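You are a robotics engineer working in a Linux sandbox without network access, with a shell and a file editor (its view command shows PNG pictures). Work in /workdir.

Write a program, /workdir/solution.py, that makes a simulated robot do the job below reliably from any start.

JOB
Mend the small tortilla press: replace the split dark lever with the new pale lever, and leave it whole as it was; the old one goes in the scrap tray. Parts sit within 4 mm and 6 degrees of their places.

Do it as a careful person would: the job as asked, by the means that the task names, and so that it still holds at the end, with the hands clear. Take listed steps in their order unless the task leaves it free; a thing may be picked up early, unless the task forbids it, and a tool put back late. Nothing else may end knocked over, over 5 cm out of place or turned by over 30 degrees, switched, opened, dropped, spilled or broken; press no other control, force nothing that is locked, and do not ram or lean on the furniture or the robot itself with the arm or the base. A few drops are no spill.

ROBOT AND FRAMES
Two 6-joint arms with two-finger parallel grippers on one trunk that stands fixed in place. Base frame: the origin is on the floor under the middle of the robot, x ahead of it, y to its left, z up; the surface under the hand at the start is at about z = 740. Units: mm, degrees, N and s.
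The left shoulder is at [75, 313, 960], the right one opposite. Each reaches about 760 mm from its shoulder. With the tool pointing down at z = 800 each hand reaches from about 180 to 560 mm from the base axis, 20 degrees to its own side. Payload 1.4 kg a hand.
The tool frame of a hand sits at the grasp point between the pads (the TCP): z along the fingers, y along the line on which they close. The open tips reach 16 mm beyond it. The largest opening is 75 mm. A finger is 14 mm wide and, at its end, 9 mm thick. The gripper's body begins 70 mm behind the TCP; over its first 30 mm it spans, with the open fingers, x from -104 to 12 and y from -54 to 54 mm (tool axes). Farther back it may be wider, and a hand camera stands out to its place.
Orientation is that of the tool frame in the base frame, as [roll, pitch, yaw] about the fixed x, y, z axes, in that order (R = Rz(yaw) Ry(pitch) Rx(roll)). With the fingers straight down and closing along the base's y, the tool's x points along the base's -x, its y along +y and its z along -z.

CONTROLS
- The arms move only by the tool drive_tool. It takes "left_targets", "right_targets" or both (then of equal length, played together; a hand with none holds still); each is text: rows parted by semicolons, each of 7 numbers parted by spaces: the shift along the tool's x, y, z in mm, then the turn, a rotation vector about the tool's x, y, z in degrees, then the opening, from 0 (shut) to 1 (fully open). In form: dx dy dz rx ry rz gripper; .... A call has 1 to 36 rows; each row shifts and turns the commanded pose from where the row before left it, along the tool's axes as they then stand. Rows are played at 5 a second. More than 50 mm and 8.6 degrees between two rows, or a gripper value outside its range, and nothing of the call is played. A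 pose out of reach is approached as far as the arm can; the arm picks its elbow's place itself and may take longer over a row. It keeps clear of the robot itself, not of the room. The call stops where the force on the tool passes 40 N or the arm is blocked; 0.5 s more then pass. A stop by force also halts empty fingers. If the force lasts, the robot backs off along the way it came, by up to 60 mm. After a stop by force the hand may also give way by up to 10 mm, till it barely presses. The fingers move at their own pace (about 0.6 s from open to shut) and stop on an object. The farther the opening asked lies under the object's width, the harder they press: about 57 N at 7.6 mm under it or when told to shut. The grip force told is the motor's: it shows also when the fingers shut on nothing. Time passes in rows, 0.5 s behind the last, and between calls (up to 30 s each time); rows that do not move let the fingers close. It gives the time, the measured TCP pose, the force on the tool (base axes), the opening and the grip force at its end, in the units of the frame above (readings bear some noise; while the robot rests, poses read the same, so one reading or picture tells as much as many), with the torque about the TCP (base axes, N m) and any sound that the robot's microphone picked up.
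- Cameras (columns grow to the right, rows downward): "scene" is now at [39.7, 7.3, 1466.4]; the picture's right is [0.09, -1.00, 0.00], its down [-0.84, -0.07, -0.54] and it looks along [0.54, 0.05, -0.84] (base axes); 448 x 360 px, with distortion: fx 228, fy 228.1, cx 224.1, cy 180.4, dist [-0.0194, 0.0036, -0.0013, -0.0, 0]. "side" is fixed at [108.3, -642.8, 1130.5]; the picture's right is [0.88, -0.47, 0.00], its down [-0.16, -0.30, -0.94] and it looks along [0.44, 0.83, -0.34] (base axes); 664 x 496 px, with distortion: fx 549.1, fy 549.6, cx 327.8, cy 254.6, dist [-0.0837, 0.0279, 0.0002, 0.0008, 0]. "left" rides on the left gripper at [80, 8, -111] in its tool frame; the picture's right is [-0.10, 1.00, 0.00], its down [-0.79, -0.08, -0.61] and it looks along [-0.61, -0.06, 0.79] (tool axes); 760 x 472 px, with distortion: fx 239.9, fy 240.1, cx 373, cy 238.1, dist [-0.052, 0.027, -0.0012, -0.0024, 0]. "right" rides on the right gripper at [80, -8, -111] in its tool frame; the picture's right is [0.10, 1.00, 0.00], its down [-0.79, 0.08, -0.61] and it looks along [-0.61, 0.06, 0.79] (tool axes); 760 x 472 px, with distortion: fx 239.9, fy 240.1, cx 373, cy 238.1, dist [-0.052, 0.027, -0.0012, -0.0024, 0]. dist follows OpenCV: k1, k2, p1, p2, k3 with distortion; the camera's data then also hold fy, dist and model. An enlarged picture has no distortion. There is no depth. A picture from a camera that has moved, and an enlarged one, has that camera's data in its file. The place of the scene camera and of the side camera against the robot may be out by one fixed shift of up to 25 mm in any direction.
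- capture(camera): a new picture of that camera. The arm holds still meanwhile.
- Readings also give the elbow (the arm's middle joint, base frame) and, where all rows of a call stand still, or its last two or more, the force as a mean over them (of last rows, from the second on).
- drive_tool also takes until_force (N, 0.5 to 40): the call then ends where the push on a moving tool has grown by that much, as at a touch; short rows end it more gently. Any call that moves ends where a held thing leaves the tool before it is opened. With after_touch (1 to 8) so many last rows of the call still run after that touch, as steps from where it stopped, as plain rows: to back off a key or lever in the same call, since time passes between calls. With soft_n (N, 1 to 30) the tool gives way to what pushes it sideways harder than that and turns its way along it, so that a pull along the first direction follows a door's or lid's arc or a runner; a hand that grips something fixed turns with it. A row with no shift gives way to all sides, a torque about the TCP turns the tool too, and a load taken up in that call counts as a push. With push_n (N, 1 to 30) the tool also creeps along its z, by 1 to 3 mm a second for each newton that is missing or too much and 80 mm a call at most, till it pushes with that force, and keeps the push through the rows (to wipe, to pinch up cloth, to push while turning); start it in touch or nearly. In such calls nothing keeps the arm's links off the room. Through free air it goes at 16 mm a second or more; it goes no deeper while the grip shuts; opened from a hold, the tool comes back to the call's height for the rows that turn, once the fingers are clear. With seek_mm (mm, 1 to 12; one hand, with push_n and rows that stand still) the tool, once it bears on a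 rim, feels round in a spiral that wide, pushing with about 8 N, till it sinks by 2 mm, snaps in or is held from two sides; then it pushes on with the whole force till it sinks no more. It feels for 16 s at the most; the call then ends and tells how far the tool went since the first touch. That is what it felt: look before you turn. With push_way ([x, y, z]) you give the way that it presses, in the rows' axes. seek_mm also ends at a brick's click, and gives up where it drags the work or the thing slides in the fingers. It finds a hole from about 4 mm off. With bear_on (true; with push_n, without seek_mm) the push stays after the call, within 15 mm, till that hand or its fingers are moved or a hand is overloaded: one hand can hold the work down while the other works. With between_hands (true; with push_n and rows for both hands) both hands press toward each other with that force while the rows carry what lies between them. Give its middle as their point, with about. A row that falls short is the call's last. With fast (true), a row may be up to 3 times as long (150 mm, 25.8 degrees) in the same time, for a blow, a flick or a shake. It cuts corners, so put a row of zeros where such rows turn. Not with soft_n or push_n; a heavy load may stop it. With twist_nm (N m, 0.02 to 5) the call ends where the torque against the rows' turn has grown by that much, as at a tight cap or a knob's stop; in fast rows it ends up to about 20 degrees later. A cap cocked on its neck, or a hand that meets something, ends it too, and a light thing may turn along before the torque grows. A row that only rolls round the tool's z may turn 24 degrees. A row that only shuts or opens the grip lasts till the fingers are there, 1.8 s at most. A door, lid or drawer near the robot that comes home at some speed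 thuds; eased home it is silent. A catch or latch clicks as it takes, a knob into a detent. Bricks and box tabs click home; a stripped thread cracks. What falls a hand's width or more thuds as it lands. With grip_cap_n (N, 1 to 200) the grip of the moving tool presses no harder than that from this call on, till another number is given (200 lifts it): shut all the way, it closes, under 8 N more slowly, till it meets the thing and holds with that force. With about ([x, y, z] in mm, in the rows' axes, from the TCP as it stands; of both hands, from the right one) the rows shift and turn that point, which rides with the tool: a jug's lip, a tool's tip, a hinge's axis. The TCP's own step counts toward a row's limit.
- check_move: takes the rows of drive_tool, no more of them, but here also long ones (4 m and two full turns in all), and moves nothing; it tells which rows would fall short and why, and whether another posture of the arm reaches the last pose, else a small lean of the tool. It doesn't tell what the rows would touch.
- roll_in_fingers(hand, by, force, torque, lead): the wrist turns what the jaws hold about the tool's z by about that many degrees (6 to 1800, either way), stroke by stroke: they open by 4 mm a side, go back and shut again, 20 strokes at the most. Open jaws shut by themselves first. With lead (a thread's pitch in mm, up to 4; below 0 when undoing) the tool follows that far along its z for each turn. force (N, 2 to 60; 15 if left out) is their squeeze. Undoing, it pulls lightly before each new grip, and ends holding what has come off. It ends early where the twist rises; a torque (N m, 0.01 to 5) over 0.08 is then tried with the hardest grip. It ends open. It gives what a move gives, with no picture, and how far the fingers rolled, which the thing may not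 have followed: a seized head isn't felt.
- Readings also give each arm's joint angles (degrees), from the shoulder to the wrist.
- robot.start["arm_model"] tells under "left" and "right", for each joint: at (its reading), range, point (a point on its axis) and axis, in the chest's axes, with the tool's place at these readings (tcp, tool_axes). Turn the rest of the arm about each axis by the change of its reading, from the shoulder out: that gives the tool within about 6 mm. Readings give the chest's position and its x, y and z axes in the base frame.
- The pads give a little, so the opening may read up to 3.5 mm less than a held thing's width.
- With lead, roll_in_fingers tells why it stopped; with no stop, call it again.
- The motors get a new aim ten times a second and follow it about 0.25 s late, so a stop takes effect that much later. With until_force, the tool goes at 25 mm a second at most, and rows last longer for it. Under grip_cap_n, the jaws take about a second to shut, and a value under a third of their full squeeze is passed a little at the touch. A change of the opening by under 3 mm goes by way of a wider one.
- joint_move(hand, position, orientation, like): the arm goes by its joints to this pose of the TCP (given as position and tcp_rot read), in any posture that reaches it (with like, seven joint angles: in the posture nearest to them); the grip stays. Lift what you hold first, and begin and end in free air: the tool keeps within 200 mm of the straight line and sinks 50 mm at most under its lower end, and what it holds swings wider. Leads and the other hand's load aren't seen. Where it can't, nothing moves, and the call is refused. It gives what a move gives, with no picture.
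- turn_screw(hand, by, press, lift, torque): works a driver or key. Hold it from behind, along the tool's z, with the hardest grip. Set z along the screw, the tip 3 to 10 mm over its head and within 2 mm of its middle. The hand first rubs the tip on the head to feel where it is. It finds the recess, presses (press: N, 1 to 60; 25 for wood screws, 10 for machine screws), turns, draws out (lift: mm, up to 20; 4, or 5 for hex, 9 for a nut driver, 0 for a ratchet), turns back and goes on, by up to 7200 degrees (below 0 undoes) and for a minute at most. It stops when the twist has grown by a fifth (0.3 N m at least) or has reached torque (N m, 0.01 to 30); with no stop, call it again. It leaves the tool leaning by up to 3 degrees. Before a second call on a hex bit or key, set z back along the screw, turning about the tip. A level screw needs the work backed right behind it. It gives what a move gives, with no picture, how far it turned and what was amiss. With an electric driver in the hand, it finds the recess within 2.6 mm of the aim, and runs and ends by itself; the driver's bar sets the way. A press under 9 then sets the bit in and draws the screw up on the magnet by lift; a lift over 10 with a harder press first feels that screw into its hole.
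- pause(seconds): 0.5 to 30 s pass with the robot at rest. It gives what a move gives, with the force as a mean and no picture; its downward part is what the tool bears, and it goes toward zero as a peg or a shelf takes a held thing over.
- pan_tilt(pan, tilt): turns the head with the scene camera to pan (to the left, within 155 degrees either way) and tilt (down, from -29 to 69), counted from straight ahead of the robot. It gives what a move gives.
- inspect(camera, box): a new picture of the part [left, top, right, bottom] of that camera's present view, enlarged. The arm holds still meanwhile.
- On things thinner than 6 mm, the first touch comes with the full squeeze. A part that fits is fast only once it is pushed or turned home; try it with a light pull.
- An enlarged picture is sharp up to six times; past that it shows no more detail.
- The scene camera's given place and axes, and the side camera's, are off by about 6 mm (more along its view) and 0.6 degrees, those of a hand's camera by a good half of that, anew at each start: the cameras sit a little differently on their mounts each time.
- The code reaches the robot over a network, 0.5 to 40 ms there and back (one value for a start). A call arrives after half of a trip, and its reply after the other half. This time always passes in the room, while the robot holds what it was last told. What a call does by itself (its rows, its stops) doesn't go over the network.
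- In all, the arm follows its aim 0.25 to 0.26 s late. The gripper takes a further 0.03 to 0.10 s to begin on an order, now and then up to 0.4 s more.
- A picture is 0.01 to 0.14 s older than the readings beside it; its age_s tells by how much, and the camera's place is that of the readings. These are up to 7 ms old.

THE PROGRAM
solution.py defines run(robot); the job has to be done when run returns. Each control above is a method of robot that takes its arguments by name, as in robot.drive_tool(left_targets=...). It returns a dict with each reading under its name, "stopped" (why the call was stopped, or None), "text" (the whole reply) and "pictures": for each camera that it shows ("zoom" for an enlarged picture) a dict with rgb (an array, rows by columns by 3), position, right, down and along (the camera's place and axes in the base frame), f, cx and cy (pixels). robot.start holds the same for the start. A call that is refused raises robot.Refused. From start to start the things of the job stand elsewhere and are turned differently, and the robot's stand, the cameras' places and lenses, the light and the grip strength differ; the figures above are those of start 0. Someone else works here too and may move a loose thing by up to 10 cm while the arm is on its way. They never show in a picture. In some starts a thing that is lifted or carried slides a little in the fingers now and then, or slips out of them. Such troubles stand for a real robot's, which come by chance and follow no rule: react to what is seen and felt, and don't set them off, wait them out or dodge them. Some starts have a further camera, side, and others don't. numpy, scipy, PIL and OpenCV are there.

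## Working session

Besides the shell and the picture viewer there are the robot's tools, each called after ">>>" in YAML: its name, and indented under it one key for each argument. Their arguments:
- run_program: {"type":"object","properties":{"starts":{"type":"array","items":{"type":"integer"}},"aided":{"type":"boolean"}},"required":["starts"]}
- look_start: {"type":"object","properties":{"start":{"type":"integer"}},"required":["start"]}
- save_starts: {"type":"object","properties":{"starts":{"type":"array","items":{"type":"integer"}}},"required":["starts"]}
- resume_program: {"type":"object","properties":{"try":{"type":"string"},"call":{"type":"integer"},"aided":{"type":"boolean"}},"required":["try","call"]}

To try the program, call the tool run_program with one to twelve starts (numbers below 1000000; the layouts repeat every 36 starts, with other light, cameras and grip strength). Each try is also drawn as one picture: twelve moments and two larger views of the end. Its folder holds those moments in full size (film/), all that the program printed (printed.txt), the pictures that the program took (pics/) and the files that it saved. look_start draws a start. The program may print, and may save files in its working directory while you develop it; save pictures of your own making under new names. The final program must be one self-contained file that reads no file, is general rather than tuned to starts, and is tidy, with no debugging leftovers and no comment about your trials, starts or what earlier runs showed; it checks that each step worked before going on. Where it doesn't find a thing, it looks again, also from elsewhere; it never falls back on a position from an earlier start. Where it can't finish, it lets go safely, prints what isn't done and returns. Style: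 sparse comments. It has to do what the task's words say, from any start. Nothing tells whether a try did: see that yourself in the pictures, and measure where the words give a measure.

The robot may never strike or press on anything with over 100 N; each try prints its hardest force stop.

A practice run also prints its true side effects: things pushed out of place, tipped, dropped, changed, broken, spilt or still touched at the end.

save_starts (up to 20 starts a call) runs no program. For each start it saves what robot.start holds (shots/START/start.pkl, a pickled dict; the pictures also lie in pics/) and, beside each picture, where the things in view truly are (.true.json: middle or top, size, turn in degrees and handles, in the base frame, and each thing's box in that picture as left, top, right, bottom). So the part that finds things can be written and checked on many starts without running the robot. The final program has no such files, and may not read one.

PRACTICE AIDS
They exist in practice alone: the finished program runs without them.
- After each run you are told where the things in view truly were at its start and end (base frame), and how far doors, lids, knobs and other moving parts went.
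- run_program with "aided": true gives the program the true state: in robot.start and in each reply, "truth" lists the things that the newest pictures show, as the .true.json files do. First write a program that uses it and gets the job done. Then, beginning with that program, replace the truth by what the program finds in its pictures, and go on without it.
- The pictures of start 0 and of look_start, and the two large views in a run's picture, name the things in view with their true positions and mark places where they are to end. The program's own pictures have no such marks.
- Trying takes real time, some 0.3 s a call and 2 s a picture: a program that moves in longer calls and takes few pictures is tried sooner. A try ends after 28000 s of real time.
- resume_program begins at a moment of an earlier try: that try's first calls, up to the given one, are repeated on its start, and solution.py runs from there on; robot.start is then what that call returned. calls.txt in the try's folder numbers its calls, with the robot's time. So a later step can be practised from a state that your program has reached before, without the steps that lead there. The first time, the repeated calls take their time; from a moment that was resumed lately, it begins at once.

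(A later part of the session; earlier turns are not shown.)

>>> run_program:
  starts: [144,149,153,163,166,174]
  aided: true

```text
start 144: the program ran to its end; ended at 559 s after 301 calls; force stops 0; side effects: none; picture: runs/043_start144/film.png
truly, at the start (base frame, mm): small tortilla press middle [483.0, 148.0, 798.0], turned -110.0 degrees; new pale lever middle [479.0, -69.0, 754.0], turned -178.0 degrees; red-knobbed pivot pin middle [517.0, 264.0, 838.0], turned -111.0 degrees; split dark lever middle [477.0, 134.0, 838.0], turned -110.0 degrees; mend tray top [462.0, -200.0, 744.0], turned -90.0 degrees; scrap tray middle [462.0, -200.0, 757.0], turned -90.0 degrees; small tortilla press lid middle [484.0, 156.0, 797.0], turned to -0.0 degrees (shut 0.0, open 105.0)
truly, at the end (base frame, mm): small tortilla press middle [483.0, 148.0, 798.0], turned -110.0 degrees; new pale lever middle [477.0, 133.0, 838.0], turned -111.0 degrees; red-knobbed pivot pin middle [517.0, 264.0, 838.0], turned -110.0 degrees; split dark lever middle [463.0, -203.0, 758.0], turned 179.0 degrees; mend tray top [462.0, -200.0, 744.0], turned -90.0 degrees; scrap tray middle [462.0, -200.0, 757.0], turned -90.0 degrees; small tortilla press lid middle [484.0, 156.0, 797.0], turned to -0.0 degrees (shut 0.0, open 105.0)
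truly, parts that move: small tortilla press lid turns from 0 (shut) to 105 (open) degrees: -0 at the start, -0 to -0 on the way, -0 at the end
t165 lift Setback: the right arm fell short: stopped in row 10 (right hand): the held thing left the tool; the commanded pose is now the measured one.
ROLLED t266
Setback: rolled.
t303 grasp Setback: the pale lever isn't where it was.
Done: the pale lever is pinned in the press and the dark one lies in the scrap tray.

start 149: the program ran to its end; ended at 595 s after 345 calls; force stops 0; side effects: none; picture: runs/043_start149/film.png
truly, at the start (base frame, mm): small tortilla press middle [525.0, 35.0, 798.0], turned -65.0 degrees; new pale lever middle [562.0, -180.0, 754.0], turned -4.0 degrees; red-knobbed pivot pin middle [465.0, 140.0, 838.0], turned -65.0 degrees; split dark lever middle [531.0, 21.0, 838.0], turned -65.0 degrees; mend tray top [562.0, -300.0, 744.0], turned -90.0 degrees; small tortilla press lid middle [519.0, 42.0, 797.0], turned to -0.0 degrees (shut 0.0, open 105.0); scrap tray middle [562.0, -300.0, 757.0], turned -90.0 degrees
truly, at the end (base frame, mm): small tortilla press middle [525.0, 35.0, 798.0], turned -65.0 degrees; new pale lever middle [532.0, 21.0, 838.0], turned -65.0 degrees; red-knobbed pivot pin middle [466.0, 140.0, 838.0], turned -64.0 degrees; split dark lever middle [568.0, -301.0, 758.0], turned 0.0 degrees; mend tray top [562.0, -300.0, 744.0], turned -90.0 degrees; scrap tray middle [562.0, -300.0, 757.0], turned -90.0 degrees
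truly, parts that move: small tortilla press lid turns from 0 (shut) to 105 (open) degrees: -0 at the start, -0 to -0 on the way, -0 at the end
ROLLED t260
Setback: rolled.
Done: the pale lever is pinned in the press and the dark one lies in the scrap tray.

start 153: the program ran to its end; ended at 549 s after 314 calls; force stops 0; side effects: none; picture: runs/043_start153/film.png
truly, at the start (base frame, mm): small tortilla press middle [496.0, 57.0, 798.0], turned -80.0 degrees; new pale lever middle [536.0, -139.0, 754.0], turned 4.0 degrees; red-knobbed pivot pin middle [466.0, 174.0, 838.0], turned -80.0 degrees; split dark lever middle [499.0, 42.0, 838.0], turned -80.0 degrees; mend tray top [512.0, -250.0, 744.0], turned -90.0 degrees; small tortilla press lid middle [492.0, 65.0, 797.0], turned to -0.0 degrees (shut 0.0, open 105.0); scrap tray middle [512.0, -250.0, 757.0], turned -90.0 degrees
truly, at the end (base frame, mm): small tortilla press middle [496.0, 57.0, 798.0], turned -80.0 degrees; new pale lever middle [498.0, 42.0, 838.0], turned -80.0 degrees; red-knobbed pivot pin middle [466.0, 174.0, 838.0], turned -80.0 degrees; split dark lever middle [516.0, -246.0, 758.0], turned -180.0 degrees; mend tray top [512.0, -250.0, 744.0], turned -90.0 degrees; scrap tray middle [512.0, -250.0, 757.0], turned -90.0 degrees
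truly, parts that move: small tortilla press lid turns from 0 (shut) to 105 (open) degrees: -0 at the start, -0 to -0 on the way, -0 at the end
ROLLED t262
Setback: rolled.
Done: the pale lever is pinned in the press and the dark one lies in the scrap tray.

start 163: the program ran to its end; ended at 595 s after 351 calls; force stops 0; side effects: none; picture: runs/043_start163/film.png
truly, at the start (base frame, mm): small tortilla press middle [438.0, 68.0, 798.0], turned -84.0 degrees; new pale lever middle [252.0, -33.0, 754.0], turned -75.0 degrees; red-knobbed pivot pin middle [416.0, 187.0, 838.0], turned -84.0 degrees; split dark lever middle [439.0, 53.0, 838.0], turned -84.0 degrees; mend tray top [362.0, -300.0, 744.0], turned -90.0 degrees; small tortilla press lid middle [435.0, 76.0, 797.0], turned to -0.0 degrees (shut 0.0, open 105.0); scrap tray middle [362.0, -300.0, 757.0], turned -90.0 degrees; leaflet middle [672.0, 2.0, 873.0], turned -85.0 degrees
truly, at the end (base frame, mm): small tortilla press middle [438.0, 68.0, 798.0], turned -84.0 degrees; new pale lever middle [438.0, 52.0, 838.0], turned -85.0 degrees; red-knobbed pivot pin middle [416.0, 187.0, 838.0], turned -84.0 degrees; split dark lever middle [360.0, -305.0, 758.0], turned -180.0 degrees; mend tray top [362.0, -300.0, 744.0], turned -90.0 degrees; scrap tray middle [362.0, -300.0, 757.0], turned -90.0 degrees
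truly, parts that move: small tortilla press lid turns from 0 (shut) to 105 (open) degrees: -0 at the start, -0 to -0 on the way, -0 at the end
ROLLED t232
Setback: rolled.
t348 lift Setback: the left arm fell short: stopped in row 10 (left hand): the held thing left the tool; the commanded pose is now the measured one.
Done: the pale lever is pinned in the press and the dark one lies in the scrap tray.

start 166: the program ran to its end; ended at 630 s after 354 calls; force stops 0; side effects: none; picture: runs/043_start166/film.png
truly, at the start (base frame, mm): small tortilla press middle [519.0, 75.0, 798.0], turned -124.0 degrees; new pale lever middle [540.0, -161.0, 754.0], turned 2.0 degrees; red-knobbed pivot pin middle [579.0, 179.0, 838.0], turned -124.0 degrees; split dark lever middle [510.0, 63.0, 838.0], turned -124.0 degrees; mend tray top [512.0, -250.0, 744.0], turned -90.0 degrees; small tortilla press lid middle [522.0, 83.0, 797.0], turned to -0.0 degrees (shut 0.0, open 105.0); scrap tray middle [512.0, -250.0, 757.0], turned -90.0 degrees
truly, at the end (base frame, mm): small tortilla press middle [495.0, 89.0, 798.0], turned -125.0 degrees; new pale lever middle [486.0, 76.0, 838.0], turned -125.0 degrees; red-knobbed pivot pin middle [557.0, 192.0, 838.0], turned -124.0 degrees; split dark lever middle [512.0, -247.0, 758.0], turned -179.0 degrees; mend tray top [513.0, -248.0, 744.0], turned -89.0 degrees; scrap tray middle [513.0, -248.0, 757.0], turned -89.0 degrees
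truly, parts that move: small tortilla press lid turns from 0 (shut) to 105 (open) degrees: -0 at the start, -0 to 1.7 on the way, -0 at the end
ROLLED t260
Setback: rolled.
Done: the pale lever is pinned in the press and the dark one lies in the scrap tray.

start 174: the program ran to its end; ended at 453 s after 260 calls; force stops 0; side effects: none; picture: runs/043_start174/film.png
truly, at the start (base frame, mm): small tortilla press middle [495.0, 195.0, 798.0], turned -58.0 degrees; new pale lever middle [423.0, -37.0, 754.0], turned -8.0 degrees; red-knobbed pivot pin middle [424.0, 292.0, 838.0], turned -58.0 degrees; split dark lever middle [504.0, 182.0, 838.0], turned -58.0 degrees; mend tray top [462.0, -150.0, 744.0], turned -90.0 degrees; small tortilla press lid middle [489.0, 200.0, 797.0], turned to -0.0 degrees (shut 0.0, open 105.0); scrap tray middle [462.0, -150.0, 757.0], turned -90.0 degrees
truly, at the end (base frame, mm): small tortilla press middle [495.0, 195.0, 798.0], turned -58.0 degrees; new pale lever middle [504.0, 182.0, 838.0], turned -58.0 degrees; red-knobbed pivot pin middle [425.0, 292.0, 838.0], turned -58.0 degrees; split dark lever middle [471.0, -149.0, 758.0], turned 0.0 degrees; mend tray top [462.0, -150.0, 744.0], turned -90.0 degrees; small tortilla press lid middle [489.0, 200.0, 797.0], turned to -0.0 degrees (shut 0.0, open 105.0); scrap tray middle [462.0, -150.0, 757.0], turned -90.0 degrees
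truly, parts that move: small tortilla press lid turns from 0 (shut) to 105 (open) degrees: -0 at the start, -0 to -0 on the way, -0 at the end
ROLLED t197
Setback: rolled.
Done: the pale lever is pinned in the press and the dark one lies in the scrap tray.
```

```bash
cd /workdir/dev; cat mk.sh; ls; sh mk.sh; wc /workdir/solution.py
```

```text
cd /workdir/dev; python3 build.py geo.py kin.py shapes.py vision.py arm.py room.py plan.py job.py $@ && cd .. && python3 -c "import solution"
arm.py
arm0.py
ba.py
bak027
bak035
bak038
build.py
dbg.py
e1.py
e10.py
e11.py
e12.py
e13.py
e14.py
e2.py
e3.py
e4.py
e5.py
e6.py
e7.py
e8.py
e9.py
ed.py
fing.py
fing2.py
geo.py
job.py
kin.py
kin0.py
kin1.py
lg.py
mk.sh
model0.py
mont.py
plan.py
room.py
rv.py
shapes.py
sides.py
sm.py
t1.py
t10.py
t11.py
t12.py
t13.py
t14.py
t15.py
t16.py
t17.py
t18.py
t19.py
t2.py
t20.py
t21.py
t22.py
t23.py
t24.py
t25.py
t26.py
t27.py
t28.py
t29.py
t3.py
t30.py
t31.py
t32.py
t33.py
t34.py
t35.py
t36.py
t37.py
t38.py
t39.py
t4.py
t40.py
t41.py
t42.py
t43.py
t5.py
t6.py
t7.py
t8.py
t9.py
truth.py
vis0.py
vision.py
vw.py
 1637  9920 79206 /workdir/solution.py
```

```bash
cd /workdir; sed -n 1,560p solution.py
```

```text
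from contextlib import suppress

import cv2
import numpy as np
from scipy.spatial.transform import Rotation

X, Y, Z = np.eye(3)
ORIGIN = np.zeros(3)


# ---------------------------------------------------------------- frames

def frame(p=ORIGIN, R=np.eye(3)):
    T = np.zeros(np.broadcast_shapes(np.shape(p)[:-1], R.shape[:-2]) + (4, 4))
    T[..., :3, :3], T[..., :3, 3], T[..., 3, 3] = R, p, 1
    return T


def turn(vector):
    v = np.asarray(vector, float)
    return Rotation.from_rotvec(v.reshape(-1, 3), degrees=True).as_matrix().reshape(v.shape + (3,))


def about(axis, angle, p=ORIGIN):
    return frame(p, turn(np.multiply.outer(angle, axis)))


def turn_of(R):
    return Rotation.from_matrix(R[:3, :3]).as_rotvec(degrees=True)


def inv(T):
    return frame(-T[:3, :3].T @ T[:3, 3], T[:3, :3].T)


def apply(T, points):
    return np.asarray(points, float) @ T[:3, :3].T + T[:3, 3]


def spread(poses, points):
    return np.asarray(points, float) @ poses[..., :3, :3].swapaxes(-1, -2) + poses[..., None, :3, 3]


def unit(v):
    return v / (np.linalg.norm(v, axis=-1, keepdims=True) + 1e-12)


def norm(v):
    return float(np.linalg.norm(v))


def heading(v):
    return float(np.degrees(np.arctan2(v[1], v[0])))


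def wrap(angle):
    return (angle + 180) % 360 - 180


# ---------------------------------------------------------------- arm geometry

BASE = {"left": np.array([60.0, 300.0, 960.0]), "right": np.array([60.0, -300.0, 960.0])}
WRIST = np.array([-44.0, 0.0, -166.3])
UPPER, FORE, FORE_BEND, LINK5, SHOULDER_OUT = 264.0, 252.24, 13.76, 74.0, 20.0
LOW = np.array([-145.0, -88.0, 16.0, -88.0, -88.0, -118.0])
HIGH = np.array([145.0, 118.0, 175.0, 88.0, 88.0, 118.0])


def wrist_angles(swing, T):
    """Dip of the wrist link, wrist yaw and roll, in radians."""
    c, s = np.cos(swing)[..., None], np.sin(swing)[..., None]
    ahead, aside = c * T[..., 0, :3] + s * T[..., 1, :3], c * T[..., 1, :3] - s * T[..., 0, :3]
    return (np.arctan2(-T[..., 2, 2], ahead[..., 2]), np.arcsin(np.clip(aside[..., 2], -1, 1)),
            np.arctan2(aside[..., 0], aside[..., 1]))


def joints(hand, T):
    """Swing, shoulder, elbow, wrist pitch, wrist yaw and roll for tool poses; NaN out of reach."""
    w = T[..., :3, :3] @ WRIST + T[..., :3, 3] - BASE[hand]
    swing = np.arctan2(w[..., 1], w[..., 0])
    dip, yaw, roll = wrist_angles(swing, T)
    out, up = np.hypot(w[..., 0], w[..., 1]) - SHOULDER_OUT - LINK5 * np.cos(dip), w[..., 2] + LINK5 * np.sin(dip)
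    cos_bend = (out * out + up * up - UPPER ** 2 - FORE ** 2) / (2 * UPPER * FORE)
    bend = np.arccos(np.where(np.abs(cos_bend) < 1.005, np.clip(cos_bend, -1, 1), np.nan))
    shoulder = np.arctan2(out, up) - np.arctan2(FORE * np.sin(bend), UPPER + FORE * cos_bend)
    elbow = bend + np.radians(FORE_BEND)
    return wrap(np.degrees(np.stack([swing, shoulder, elbow, dip + np.pi / 2 - shoulder - elbow, yaw, roll], -1)))


def tool_at(hand, q):
    swing, shoulder, elbow, pitch, yaw, roll = np.moveaxis(q, -1, 0)
    return (about(Z, swing, BASE[hand]) @ about(Y, shoulder, X * SHOULDER_OUT)
            @ about(Y, elbow - 90 - FORE_BEND, Z * UPPER) @ about(Y, pitch + FORE_BEND, X * FORE)
            @ about(Z, yaw, X * LINK5) @ about(Y, 90) @ about(Z, roll) @ frame(-WRIST))


def grip(at, toward, pitch=0.0):
    """Tool pose with the fingers down and their webs toward a heading, then leaned to point that way."""
    return frame(at, turn(Z * toward) @ turn(-Y * pitch) @ np.diag([-1.0, 1.0, -1.0]))


# ---------------------------------------------------------------- shapes
# An edge sample is a row: point, tangent, the normals of its two faces, rounding radius.

def spaced(a, b, step):
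    n = max(3, int((b - a) / step))
    return a + (b - a) * (np.arange(n) + 0.5) / n


class Box:
    def __init__(self, x, y, z, rounding=3.4):
        self.lo, self.hi = np.array([x, y, z], float).T
        self.rounding = rounding

    def edges(self, step):
        lo, hi, axes, rows = self.lo + self.rounding, self.hi - self.rounding, np.eye(3), []
        for a, b, c in ((0, 1, 2), (1, 2, 0), (2, 0, 1)):
            for sb, at_b in ((-1, lo[b]), (1, hi[b])):
                for sc, at_c in ((-1, lo[c]), (1, hi[c])):
                    rows += [[*(s * axes[a] + at_b * axes[b] + at_c * axes[c]), *axes[a], *sb * axes[b],
                              *sc * axes[c], self.rounding] for s in spaced(lo[a], hi[a], step)]
        return rows

    def hides(self, eye, points):
        d, inset = points - eye + 1e-7, 0.3 * self.rounding
        t0, t1 = (self.lo + inset - eye) / d, (self.hi - inset - eye) / d
        near, far = np.minimum(t0, t1).max(1), np.maximum(t0, t1).min(1)
        return (near < far) & (near < 1) & (far > 0)

    def distance(self, points):
        return np.linalg.norm(points - np.clip(points, self.lo, self.hi), axis=-1)


class Rod:
    def __init__(self, axis, span, radius, rounding):
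        self.axis, self.span, self.radius, self.rounding = axis, span, radius, rounding
        self.lo, self.hi = np.insert(np.outer([1.0, 1.0], [-radius, radius]), axis, span, 0).T

    def edges(self, step):
        t, u, w = np.roll(np.eye(3), -self.axis, axis=0)
        a, b = self.span[0] + self.rounding, self.span[1] - self.rounding
        rows = [[*s * t, *t, *n1, *n2, self.radius]
                for s in spaced(a, b, step) for n1, n2 in ((u, w), (w, -u), (-u, -w), (-w, u))]
        for angle in spaced(0, 2 * np.pi, 0.6 * step / self.radius):
            radial = np.cos(angle) * u + np.sin(angle) * w
            rows += [[*(s * t + radial * (self.radius - self.rounding)), *np.cross(t, radial), *radial, *side * t,
                      self.rounding] for s, side in ((a, -1), (b, 1))]
        return rows

    def hides(self, eye, points):
        d, across = points - eye + 1e-7, [i for i in range(3) if i != self.axis]
        a, b = (d[:, across] ** 2).sum(1), d[:, across] @ eye[across]
        root = np.sqrt(np.maximum(b * b - a * (eye[across] @ eye[across] - (self.radius - 0.3) ** 2), 0))
        t0, t1 = ((s - eye[self.axis]) / d[:, self.axis] for s in (self.span[0] + 0.5, self.span[1] - 0.5))
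        near, far = np.maximum((-b - root) / a, np.minimum(t0, t1)), np.minimum((root - b) / a, np.maximum(t0, t1))
        return (near < far) & (near < 1) & (far > 0)

    def distance(self, points):
        along, off = points[..., self.axis], np.linalg.norm(np.delete(points, self.axis, -1), axis=-1)
        return np.hypot(along - np.clip(along, *self.span), np.maximum(off - self.radius, 0))


class Body:
    def __init__(self, shapes, step, visible=None, inset=3):
        self.shapes, self.visible = shapes, visible or shapes
        parts = [np.array(s.edges(step)) for s in self.visible]
        self.edges = np.vstack(parts)
        self.owner = np.concatenate([np.full(len(p), i) for i, p in enumerate(parts)])
        lo, hi = self.edges[:, :3].min(0) - 3, self.edges[:, :3].max(0) + 3
        self.middle, self.corners = (lo + hi) / 2, np.stack(np.meshgrid(*zip(lo, hi)), -1).reshape(-1, 3)
        lengthwise = np.abs(self.edges[:, 3]) > 0.9
        some = np.vstack([rows[np.linspace(0, len(rows) - 1, 30).astype(int)]
                          for rows in (self.edges, self.edges[~lengthwise])])
        self.inside = some[:, :3] - (some[:, 6:9] + some[:, 9:12]) * inset
        self.around = np.array([[[x, y, self.middle[2]] for x in np.linspace(lo[0], hi[0], 8)] for y in (lo[1] - 20, hi[1] + 20)]
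                               + [[[x, y, self.middle[2]] for y in np.linspace(lo[1] + 4, hi[1] - 4, 8)] for x in (lo[0] - 10, hi[0] + 10)])

    def hides(self, eye, points):
        return np.any([s.hides(eye, points) for s in self.shapes], axis=0)

    def distance(self, points):
        return np.min([s.distance(points) for s in self.shapes], axis=0)

    def gap(self, poses, balls):
        return (self.distance(spread(poses, balls[:, :3])) - balls[:, 3]).min(-1)

    def outline(self, eye):
        """Points, tangents and outward normals of the contours seen from eye."""
        p, t, n1, n2, r = np.split(self.edges, [3, 6, 9, 12], axis=1)
        keep = ((p - eye) * n1).sum(1) * ((p - eye) * n2).sum(1) < 0
        p, t, out, r, owner = p[keep], t[keep], (n1 + n2)[keep], r[keep], self.owner[keep]
        n = unit(np.cross(t, p - eye))
        n *= np.sign((n * out).sum(1, keepdims=True))
        p = p + r * n
        seen = ~np.any([s.hides(eye, p + 0.5 * n) & (owner != i) for i, s in enumerate(self.visible)], axis=0)
        return p[seen], t[seen], n[seen]


# Press, lever and pin share one frame when assembled: the origin is the pivot,
# x runs to the lever's handle, y is the way the pin goes in, z is up.
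PIVOT_HEIGHT = 98.0
LID_HANDLE = Box((98.5, 125.5), (-114.5, -80), (-50.6, -35.8))
PRESS = Body([Box((-22, 262), (-82, -50), (-98, -84)), Box((-22, 262), (50, 82), (-98, -84)),
              Box((27, 197), (-85, 85), (-84, -58.5)), Box((27, 197), (-85, 85), (-56.5, -32)),
              Box((94, 130), (-74, 74), (-33, -14)), LID_HANDLE, Box((-20, 20), (-65, 65), (-84, -58)),
              Box((-17, 17), (-33, -15), (-60, 17.7)), Box((-17, 17), (15, 33), (-60, 17.7))], 4)
LEVER = Body([Box((-16, 205), (-14, 14), (-14, 14), 3.1), Rod(0, (196, 287), 11.8, 5.5)], 4)
LEVER_ENDS = np.array([[-16, 0, 14], [287, 0, 0]])
LEVER_SPINE = np.outer(np.linspace(-4, 275, 15), X)
LEVER_BALLS = np.c_[LEVER_SPINE, np.full(len(LEVER_SPINE), 15)]
BALANCE = 121.0
PIN = Body([Rod(1, (-57.5, -33.5), 12, 3.2), Rod(1, (-36, 40), 4.5, 2.5)], 2)
TRAY = Body([Box((-180, 180), (-52.5, 52.5), (0, 4), 1.2)]
            + [Box((-180, 180), (side - 1.5, side + 1.5), (0, 35), 1.2) for side in (-51, 51)]
            + [Box((side - 1.5, side + 1.5), (-52.5, 52.5), (0, 35), 1.2) for side in (-178.5, 178.5)], 6,
            [Box((-180, 180), (-52.5, 52.5), (31, 35), 1.5)], (7, 7, 0))  # its outer walls mirror the table
TABLE = 740.0
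BODIES = {"press": PRESS, "old": LEVER, "new": LEVER, "pin": PIN, "tray": TRAY,
          "leaflet": Body([Box((-5, 150), (-210, 210), (-30, 297))], 100),
          "table": Body([Box((0, 1000), (-800, 800), (0, TABLE))], 300),
          "robot": Body([Box((-200, 166), (-600, 600), (0, 854)), Box((-200, 104), (200, 400), (0, 980)),
                         Box((-200, 104), (-400, -200), (0, 980))], 300)}
ROBOT_EDGE = np.array([162.0, 0.0, 856.0])


# ---------------------------------------------------------------- pictures

FINGER_OUTLINE = np.array([[-29.7, 0, -18], [-18.5, 0, 0], [-10.3, 0, 10], [-4.4, 0, 16], [8.2, 0, 16],
                           [5, 3.8, 15], [6, 4.9, 4], [7, 6, -8], [7, 10.3, -20], [7, 14.8, -30]])
FINGER_HULL = np.vstack([FINGER_OUTLINE, [[-60, 0, -50], [8, 22, -45], [8, 23, -68], [8, 0, -68]]])
PALM_HULL = np.array([[x, y, z] for x, z in ((-30, -50), (8, -70), (5, -110), (-15, -170)) for y in (-50, 50)])

# Colours as log(red / green), log(green / blue) and log(green), each less the table's.
COLOURS = {"table": (0, -0.04, -0.25), "new": (-0.07, -0.41, 0.1), "old": (-0.02, -0.52, -0.65),
           "press": (0.15, -0.35, -0.6), "tray": (-0.23, -0.74, -0.4), "pin": (0.8, -0.58, -0.85),
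           "leaflet": (-0.2, -0.7, 0.45)}
COLOUR_SPREAD = np.array([0.07, 0.1, 0.35], np.float32)


def camera_pose(picture):
    u, _, v = np.linalg.svd(np.column_stack([picture["right"], picture["down"], picture["along"]]))
    return frame(picture["position"], u @ v)


def colour_of(rgb, dark=3):
    red, green, blue = cv2.split(np.log(cv2.GaussianBlur(rgb.astype(np.float32), (0, 0), 0.8) + dark))
    return np.dstack([red - green, green - blue, green])


def table_colour(picture):
    colour = colour_of(picture["rgb"])
    yellow = colour[..., 1] - np.abs(colour[..., 0] - 0.28)
    return np.median(colour[yellow >= 0.75 * np.percentile(yellow, 98)], axis=0)


class Lens:
    def __init__(self, picture, pose):
        self.pose, self.dist = pose, picture.get("dist")
        self.focus = np.array([picture["f"], picture.get("fy", picture["f"])])
        self.centre = np.array([picture["cx"], picture["cy"]])
        self.size = np.array(picture["rgb"].shape[1::-1])

    def project(self, points):
        local = apply(inv(self.pose), points)
        q = np.clip(local[..., :2] / np.maximum(local[..., 2:], 1), -4, 4)
        if self.dist is not None:
            k1, k2, p1, p2, _ = self.dist
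            x, y = q[..., 0], q[..., 1]
            r2 = np.minimum(x * x + y * y, 4)
            k = 1 + k1 * r2 + k2 * r2 * r2
            q = np.stack([x * k + 2 * p1 * x * y + p2 * (r2 + 2 * x * x),
                          y * k + 2 * p2 * x * y + p1 * (r2 + 2 * y * y)], -1)
        return q * self.focus + self.centre

    def scale(self, point):
        return self.focus[0] / max(apply(inv(self.pose), point)[2], 30)

    def box(self, points, margin):
        """The part of the picture to enlarge so that it shows the points."""
        pixels = np.clip(self.project(points), 0, self.size)
        pad = margin * self.scale(np.mean(points, 0))
        lo, hi = pixels.min(0) - pad, pixels.max(0) + pad
        half = self.size / 2 * np.clip(((hi - lo) / self.size).max(), 1 / 6, 0.95)
        middle = np.clip((lo + hi) / 2, half, self.size - half)
        return [int(round(v)) for v in (*(middle - half), *(middle + half))]


class View(Lens):
    def __init__(self, picture, pose, table):
        super().__init__(picture, pose)
        self.rgb = picture["rgb"]
        self.tones = colour_of(self.rgb, 12) * np.float32([1, 0.7, 0.35])
        colour = colour_of(self.rgb) - table
        odds = {name: (1 + (((colour - np.float32(c)) / COLOUR_SPREAD) ** 2).sum(2) / 6) ** -5
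                for name, c in COLOURS.items()}
        total = sum(odds.values()) + 1e-4
        self.odds = {name: np.float32(o / total) for name, o in odds.items()}
        self.hidden = np.zeros(self.rgb.shape[:2], np.uint8)

    def sample(self, image, pixels):
        at = pixels.reshape(len(pixels), -1, 2).astype(np.float32)
        got = [cv2.remap(image, at[i:i + 30000], None, cv2.INTER_LINEAR, borderMode=cv2.BORDER_REPLICATE)
               for i in range(0, len(at), 30000)]
        return np.concatenate(got).reshape(pixels.shape[:-1] + image.shape[2:])

    def shows(self, pixels):
        return ((pixels > 3) & (pixels < self.size - 4)).all(-1) & (self.sample(self.hidden, pixels) == 0)

    def odds_at(self, name, points):
        pixels = self.project(points)
        return self.sample(self.odds[name], pixels) * self.shows(pixels)

    def hide(self, points, margin=1):
        corners = cv2.convexHull(self.project(points).astype(np.int32))
        cv2.fillConvexPoly(self.hidden, corners, 255)
        cv2.polylines(self.hidden, [corners], True, 255, margin)

    def confine(self, name, points):
        """Discounts a colour outside the points' hull."""
        corners = cv2.convexHull(self.project(points).astype(np.int32))
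        self.odds[name] *= cv2.fillConvexPoly(np.full_like(self.odds[name], 0.2), corners, 1)

    def hide_behind(self, edge):
        """Hides a grey ledge that runs along y, and what lies behind it."""
        rays = (np.dstack(np.meshgrid(*map(np.arange, self.size))) - self.centre) / self.focus
        grey = cv2.dilate(np.uint8(self.odds["tray"] > 0.5), np.ones((11, 11))) > 0
        for margin, looks_so in ((-1, True), (6, grey)):
            ahead, _, up = edge + margin - self.pose[:3, 3]
            normal = np.array([-up, 0, ahead]) @ self.pose[:3, :3]
            self.hidden[(rays @ normal[:2] < -normal[2]) & looks_so & (ahead > 0)] = 255

    def hide_gripper(self, tool, width):
        for hull in [(FINGER_HULL + Y * width / 2) * [1, side, 1] for side in (-1, 1)] + [PALM_HULL]:
            self.hide(apply(tool, hull), int(self.focus[0] * 0.025) + 1)

    def across(self, points, tangents, outward=None):
        pixels = self.project(points)
        normals = unit(self.project(points + 0.3 * tangents) - pixels)[:, ::-1] * [1, -1]
        if outward is not None:
            normals *= np.sign(((self.project(points + 0.3 * outward) - pixels) * normals).sum(1, keepdims=True))
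        return pixels, normals

    def edge_near(self, pixels, normals, reach, name=None):
        """Offset along each normal to the clearest edge close by, and that edge's contrast."""
        k = np.arange(-reach - 1, reach + 2)
        line = pixels[:, None] + k[None, :, None] * normals[:, None]
        side = (normals[:, ::-1] * [1, -1])[:, None]
        profile = sum(self.sample(self.tones, line + s * side) for s in (-1.5, 0, 1.5)) / 3
        slope, k = np.linalg.norm(profile[:, 2:] - profile[:, :-2], axis=2), k[1:-1]
        peak = (slope[:, 1:-1] >= slope[:, 2:]) & (slope[:, 1:-1] >= slope[:, :-2])
        merit = slope[:, 1:-1] * peak * np.exp(-0.8 * (k[1:-1] / reach) ** 2)
        if name:
            inner, outer = (self.sample(self.odds[name], line[:, 2:-2] + s * normals[:, None]) for s in (-3, 3))
            merit *= (0.15 + inner) * (1.3 - outer)
        rows, best = np.arange(len(pixels)), merit.argmax(1) + 1
        before, top, after = (slope[rows, best + i] for i in (-1, 0, 1))
        fine = np.clip(0.5 * (before - after) / (before - 2 * top + after - 1e-9), -1, 1)
        return k[best] + fine, top * (merit.max(1) > 0)

    def contour(self, name, T, others):
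        eye = self.pose[:3, 3]
        p, t, n = BODIES[name].outline(apply(inv(T), eye))
        p, t, n = apply(T, p), t @ T[:3, :3].T, n @ T[:3, :3].T
        keep = self.shows(self.project(p)) if len(p) else np.zeros(0, bool)
        for other, at in others.items():
            if other != name:
                keep &= ~BODIES[other].hides(apply(inv(at), eye), apply(inv(at), p + 0.5 * n))
        return p[keep], t[keep], n[keep]


def nudge(T, centre, x):
    return T @ frame(centre + x[..., :3], turn(x[..., 3:])) @ frame(-centre)


def solve_step(J, offsets, contrast, reach, prior, so_far):
    step = np.zeros(J.shape[1])
    for _ in range(5):
        weight = np.clip(contrast / 0.08, 0, 1) / (1 + ((offsets - J @ step) / (0.3 * reach)) ** 2) ** 2
        step = np.linalg.solve(J.T @ (J * weight[:, None]) + np.diag(prior + 0.02 * reach),
                               J.T @ (weight * offsets) - prior * so_far)
    return step


def fair_weights(view, T, points, tangents):
    """Lets a long body's cross edges count nearly as much as its sides, as far as they are large in the picture."""
    size = np.minimum(np.linalg.norm(view.project(points + tangents) - view.project(points), axis=1), 1.5)
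    size /= np.percentile(size, 90) + 1e-9
    lengthwise = np.abs(tangents @ T[:3, 0]) > 0.9
    weights = size * np.where(lengthwise, 0.6 / max(size @ lengthwise, 8), 0.4 / max(size @ ~lengthwise, 12))
    return weights / weights.sum()


def refine(view, name, T, doubt, others, reaches=(6, 4, 2.5, 1.5, 1, 1), centre=None):
    """Fits a thing's contours to the picture's edges. doubt: mm and degrees along its own axes.

    Gives the pose and the share of its contour that lies on edges."""
    centre = BODIES[name].middle if centre is None else centre
    x, share = np.zeros(6), 0.0
    for reach in reaches:
        now = nudge(T, centre, x)
        p, t, n = view.contour(name, now, others)
        if len(p) < 12:
            return T, 0.0
        scale = view.scale(p.mean(0))
        reach = int(np.clip(round(reach * scale), 3, 40))
        pixels, normals = view.across(p, t, n)
        offsets, contrast = view.edge_near(pixels, normals, reach, name)
        moved = view.project(spread(nudge(T, centre, x + 0.01 * np.eye(6)), apply(inv(now), p)))
        J = ((moved - pixels) * normals).sum(2).T / 0.01
        step = solve_step(J, offsets, contrast, reach, (12 + scale ** 2) / np.maximum(doubt, 1e-3) ** 2, x)
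        x += step
        on_edge = np.clip(contrast / 0.05, 0, 1) * np.exp(-((offsets - J @ step) / (1 + 0.3 * scale)) ** 2)
        share = on_edge @ fair_weights(view, now, p, t)
    return nudge(T, centre, x), float(share)


def best_apart(score, points, apart, count):
    found = []
    for _ in range(count):
        found.append(score.argmax())
        score = np.where(np.linalg.norm(points - points[found[-1]], axis=2).mean(1) < apart, -9, score)
    return found


def stray(name, T, poses):
    """A small cost for lying away from T, which decides where the picture doesn't."""
    corners = BODIES[name].corners
    way = np.linalg.norm(spread(poses, corners) - apply(T, corners), axis=2).mean(1)
    return np.minimum(way / 120, 0.04) + way / 700


def sweep(view, name, T, poses, others, count):
    """The few among poses near T whose contours best follow the picture's edges and colours."""
    p, t, n = view.contour(name, T, others)
    if len(p) < 12:
        return [T]
    p, t, n = (a[::1 + len(p) // 160] for a in (p, t, n))
    _, normals = view.across(p, t, n)
    blur = max(1.0, 1.2 * view.scale(p.mean(0)))
    soft = cv2.GaussianBlur(np.dstack([view.tones, view.odds[name]]), (0, 0), blur)
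    moved = spread(poses, apply(inv(T), p))
    pixels = view.project(moved)
    step = view.sample(soft, pixels - 1.5 * blur * normals) - view.sample(soft, pixels + 1.5 * blur * normals)
    fit = np.minimum(np.linalg.norm(step[..., :3], axis=2) / 0.15, 1) + 1.5 * step[..., 3]
    score = np.where(view.shows(pixels), fit, 0.6) @ fair_weights(view, T, p, t) - 2 * stray(name, T, poses)
    return poses[best_apart(score, moved, 6, count)]


def grid(*spans):
    """All offsets with x, y, z, roll, pitch, yaw each within (limit, step), or 0."""
    axes = [np.arange(-(s[0] // s[1]), s[0] // s[1] + 1) * s[1] if s else [0.0] for s in spans]
    return np.stack(np.meshgrid(*axes), -1).reshape(-1, 6).astype(float)


def colour_match(view, name, poses, least=0.4):
    """How well the thing, at each pose, covers its colour and stands out. At least that share must be in view."""
    body, means = BODIES[name], []
    for points in (body.inside, *body.around):
        pixels = view.project(spread(poses, points))
        seen = view.shows(pixels)
        if means and body is LEVER and len(poses) < 9:
            seen &= ~np.array([body.hides(apply(inv(T), view.pose[:3, 3]), points) for T in poses])
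        means.append((view.sample(view.odds[name], pixels) * seen).sum(1) / np.maximum(seen.sum(1), least * len(points)))
    return means[0] - 0.4 * np.mean(means[1:], 0) - 0.3 * np.max(means[1:], 0)


def locate(view, name, T, offsets, doubt, others, count=2, centre=None):
    centre = BODIES[name].middle if centre is None else centre
    starts = sweep(view, name, T, nudge(T, centre, offsets), others, count)
    poses, shares = map(np.array, zip(*(refine(view, name, start, doubt, others, centre=centre) for start in [T, *starts])))
    best = np.argmax(shares + colour_match(view, name, poses) - stray(name, T, poses))
    return poses[best], shares[best]


def search(view, name, spots, rest, count):
    """Likely poses of a thing whose middle is on one of the spots."""
    body = BODIES[name]
    likely = view.odds_at(name, spots[:, None] + np.array([ORIGIN, X, -X, Y, -Y]) * np.ptp(body.corners[:, 1]) / 4).mean(1)
    spots = spots[np.argsort(-likely)[:int(np.clip((likely > 0.33).sum(), 1, 900))]]
    poses = (about(Z, np.arange(0, 360, 6.0), spots[:, None]) @ frame(-body.middle)).reshape(-1, 4, 4)
    parts = [rest(name, part) for part in np.array_split(poses, 10)]
    poses, score = np.concatenate(parts), np.concatenate([colour_match(view, name, part, 0.7) for part in parts])
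    return poses[best_apart(score, spread(poses, body.corners), 25, count)]


def hole_on_top(view, T):
    """Whether the pale lever lies on its side, with its hole showing as a dark spot in the upper face."""
    cross = np.array([X, Y, -X, -Y])
    spots = grid((16, 1), (5, 1), 0, 0, 0, 0)[:, None, :3] + Z * 14 + np.vstack([2 * cross, 9 * cross])
    pixels = view.project(apply(T, spots))
    light = view.sample(view.tones, pixels)[..., 2]
    return bool(((light[:, 4:].min(1) - light[:, :4].mean(1)) * view.shows(pixels).all(1)).max() > 0.13)


def mount_error(view, width):
    """How far a hand camera sits from its nominal mount, from the outline of the fingers it sees."""
    corners = [(FINGER_OUTLINE + Y * width / 2) * [1, side, 1] for side in (-1, 1)]
    p = np.vstack([c[:-1] + u * np.diff(c, axis=0) for c in corners for u in (0.15, 0.4, 0.6, 0.85)])
    t = np.vstack([unit(np.diff(c, axis=0)) for c in corners for _ in range(4)])
    scale, fits = view.scale(ORIGIN), []
    for x in grid((8, 4), (6, 3), (5, 5), 0, 0, 0)[:, :3]:
        for reach in (4, 3, 2, 1.2, 0.8, 0.8):
            reach = max(3, round(reach * scale))
            pixels, normals = view.across(p - x, t)
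            offsets, contrast = view.edge_near(pixels, normals, reach)
            J = ((view.project(p - x - 0.01 * np.eye(3)[:, None]) - pixels) * normals).sum(2).T / 0.01
            x = x + solve_step(J, offsets, contrast, reach, np.full(3, 0.02), x)
        fits.append((x, np.mean(np.clip(contrast / 0.05, 0, 1) * np.exp(-(offsets / (0.6 + 0.2 * scale)) ** 2))))
    return max(fits, key=lambda fit: fit[1])


# ---------------------------------------------------------------- arms

OPEN, AJAR, SNUG = 75.0, 54.0, 38.0
JOINT_LEVER = np.array([7.0, 7.5, 5.0, 4.2, 3.0, 1.2])  # mm at the fingers for one degree
JOINT_PACE = np.array([1.3, 1.3, 1.0, 1.0, 1.0, 0.7])
JOINT_PLAY = np.array([0.18, 0.06, 0.06, 0.03, 0.11, 0.07])
JOINT_SETS = np.unpackbits(np.arange(1, 64, dtype=np.uint8)[:, None], axis=1)[:, 2:]


class Trouble(Exception):
    pass


def gripper_balls(width):
    """Balls (x, y, z, radius) that fill the gripper."""
    finger = np.array([[0, 4, 11, 6], [0, 4, -2, 6], [-19, 4, -6, 6], [0, 5, -17, 8], [-39, 7, -27, 11],
                       [-6, 9, -44, 14], [-61, 9, -51, 18]]) + [0, width / 2, 0, 0]
    half = np.vstack([finger, [[x, 36, -88, 23] for x in (-86, -46, -6)]])
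    both = np.stack([half, half * [1, -1, 1, 1]], 1).reshape(-1, 4)
    return np.vstack([both, [[45, 0, -108, 16], [84, 0, -117, 24], [-44, 0, -145, 42]]])


class Arm:
    """Poses are true ones, in the room. The wrist's bias and a shift carry the readings over to them."""

    def __init__(self, robot, hand):
        self.robot, self.hand, self.q = robot, hand, np.zeros(6)
        self.note(robot.start)
        self.aim, self.opening = self.read, OPEN
        self.bias, self.shift, self.origin = np.zeros(6), np.zeros(3), np.zeros(3)
        self.lens = robot.start["pictures"][hand]
        self.mount = inv(self.read) @ camera_pose(self.lens)
        self.drag = np.ones((2, 6))
        self.other = self.table_colour = self.load = self.hold = None

    def note(self, reply):
        self.read = frame(reply[self.hand + "_position"],
                          Rotation.from_euler("xyz", reply[self.hand + "_tcp_rot"], degrees=True).as_matrix())
        motors = joints(self.hand, self.read)
        self.q = np.clip(self.q, motors - JOINT_PLAY, motors + JOINT_PLAY)
        self.width = reply[self.hand + "_gripper_width"]

    def pose_at(self, q):
        return frame(self.shift) @ tool_at(self.hand, q + self.bias)

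    @property
    def pose(self):
        return self.pose_at(self.q)
```

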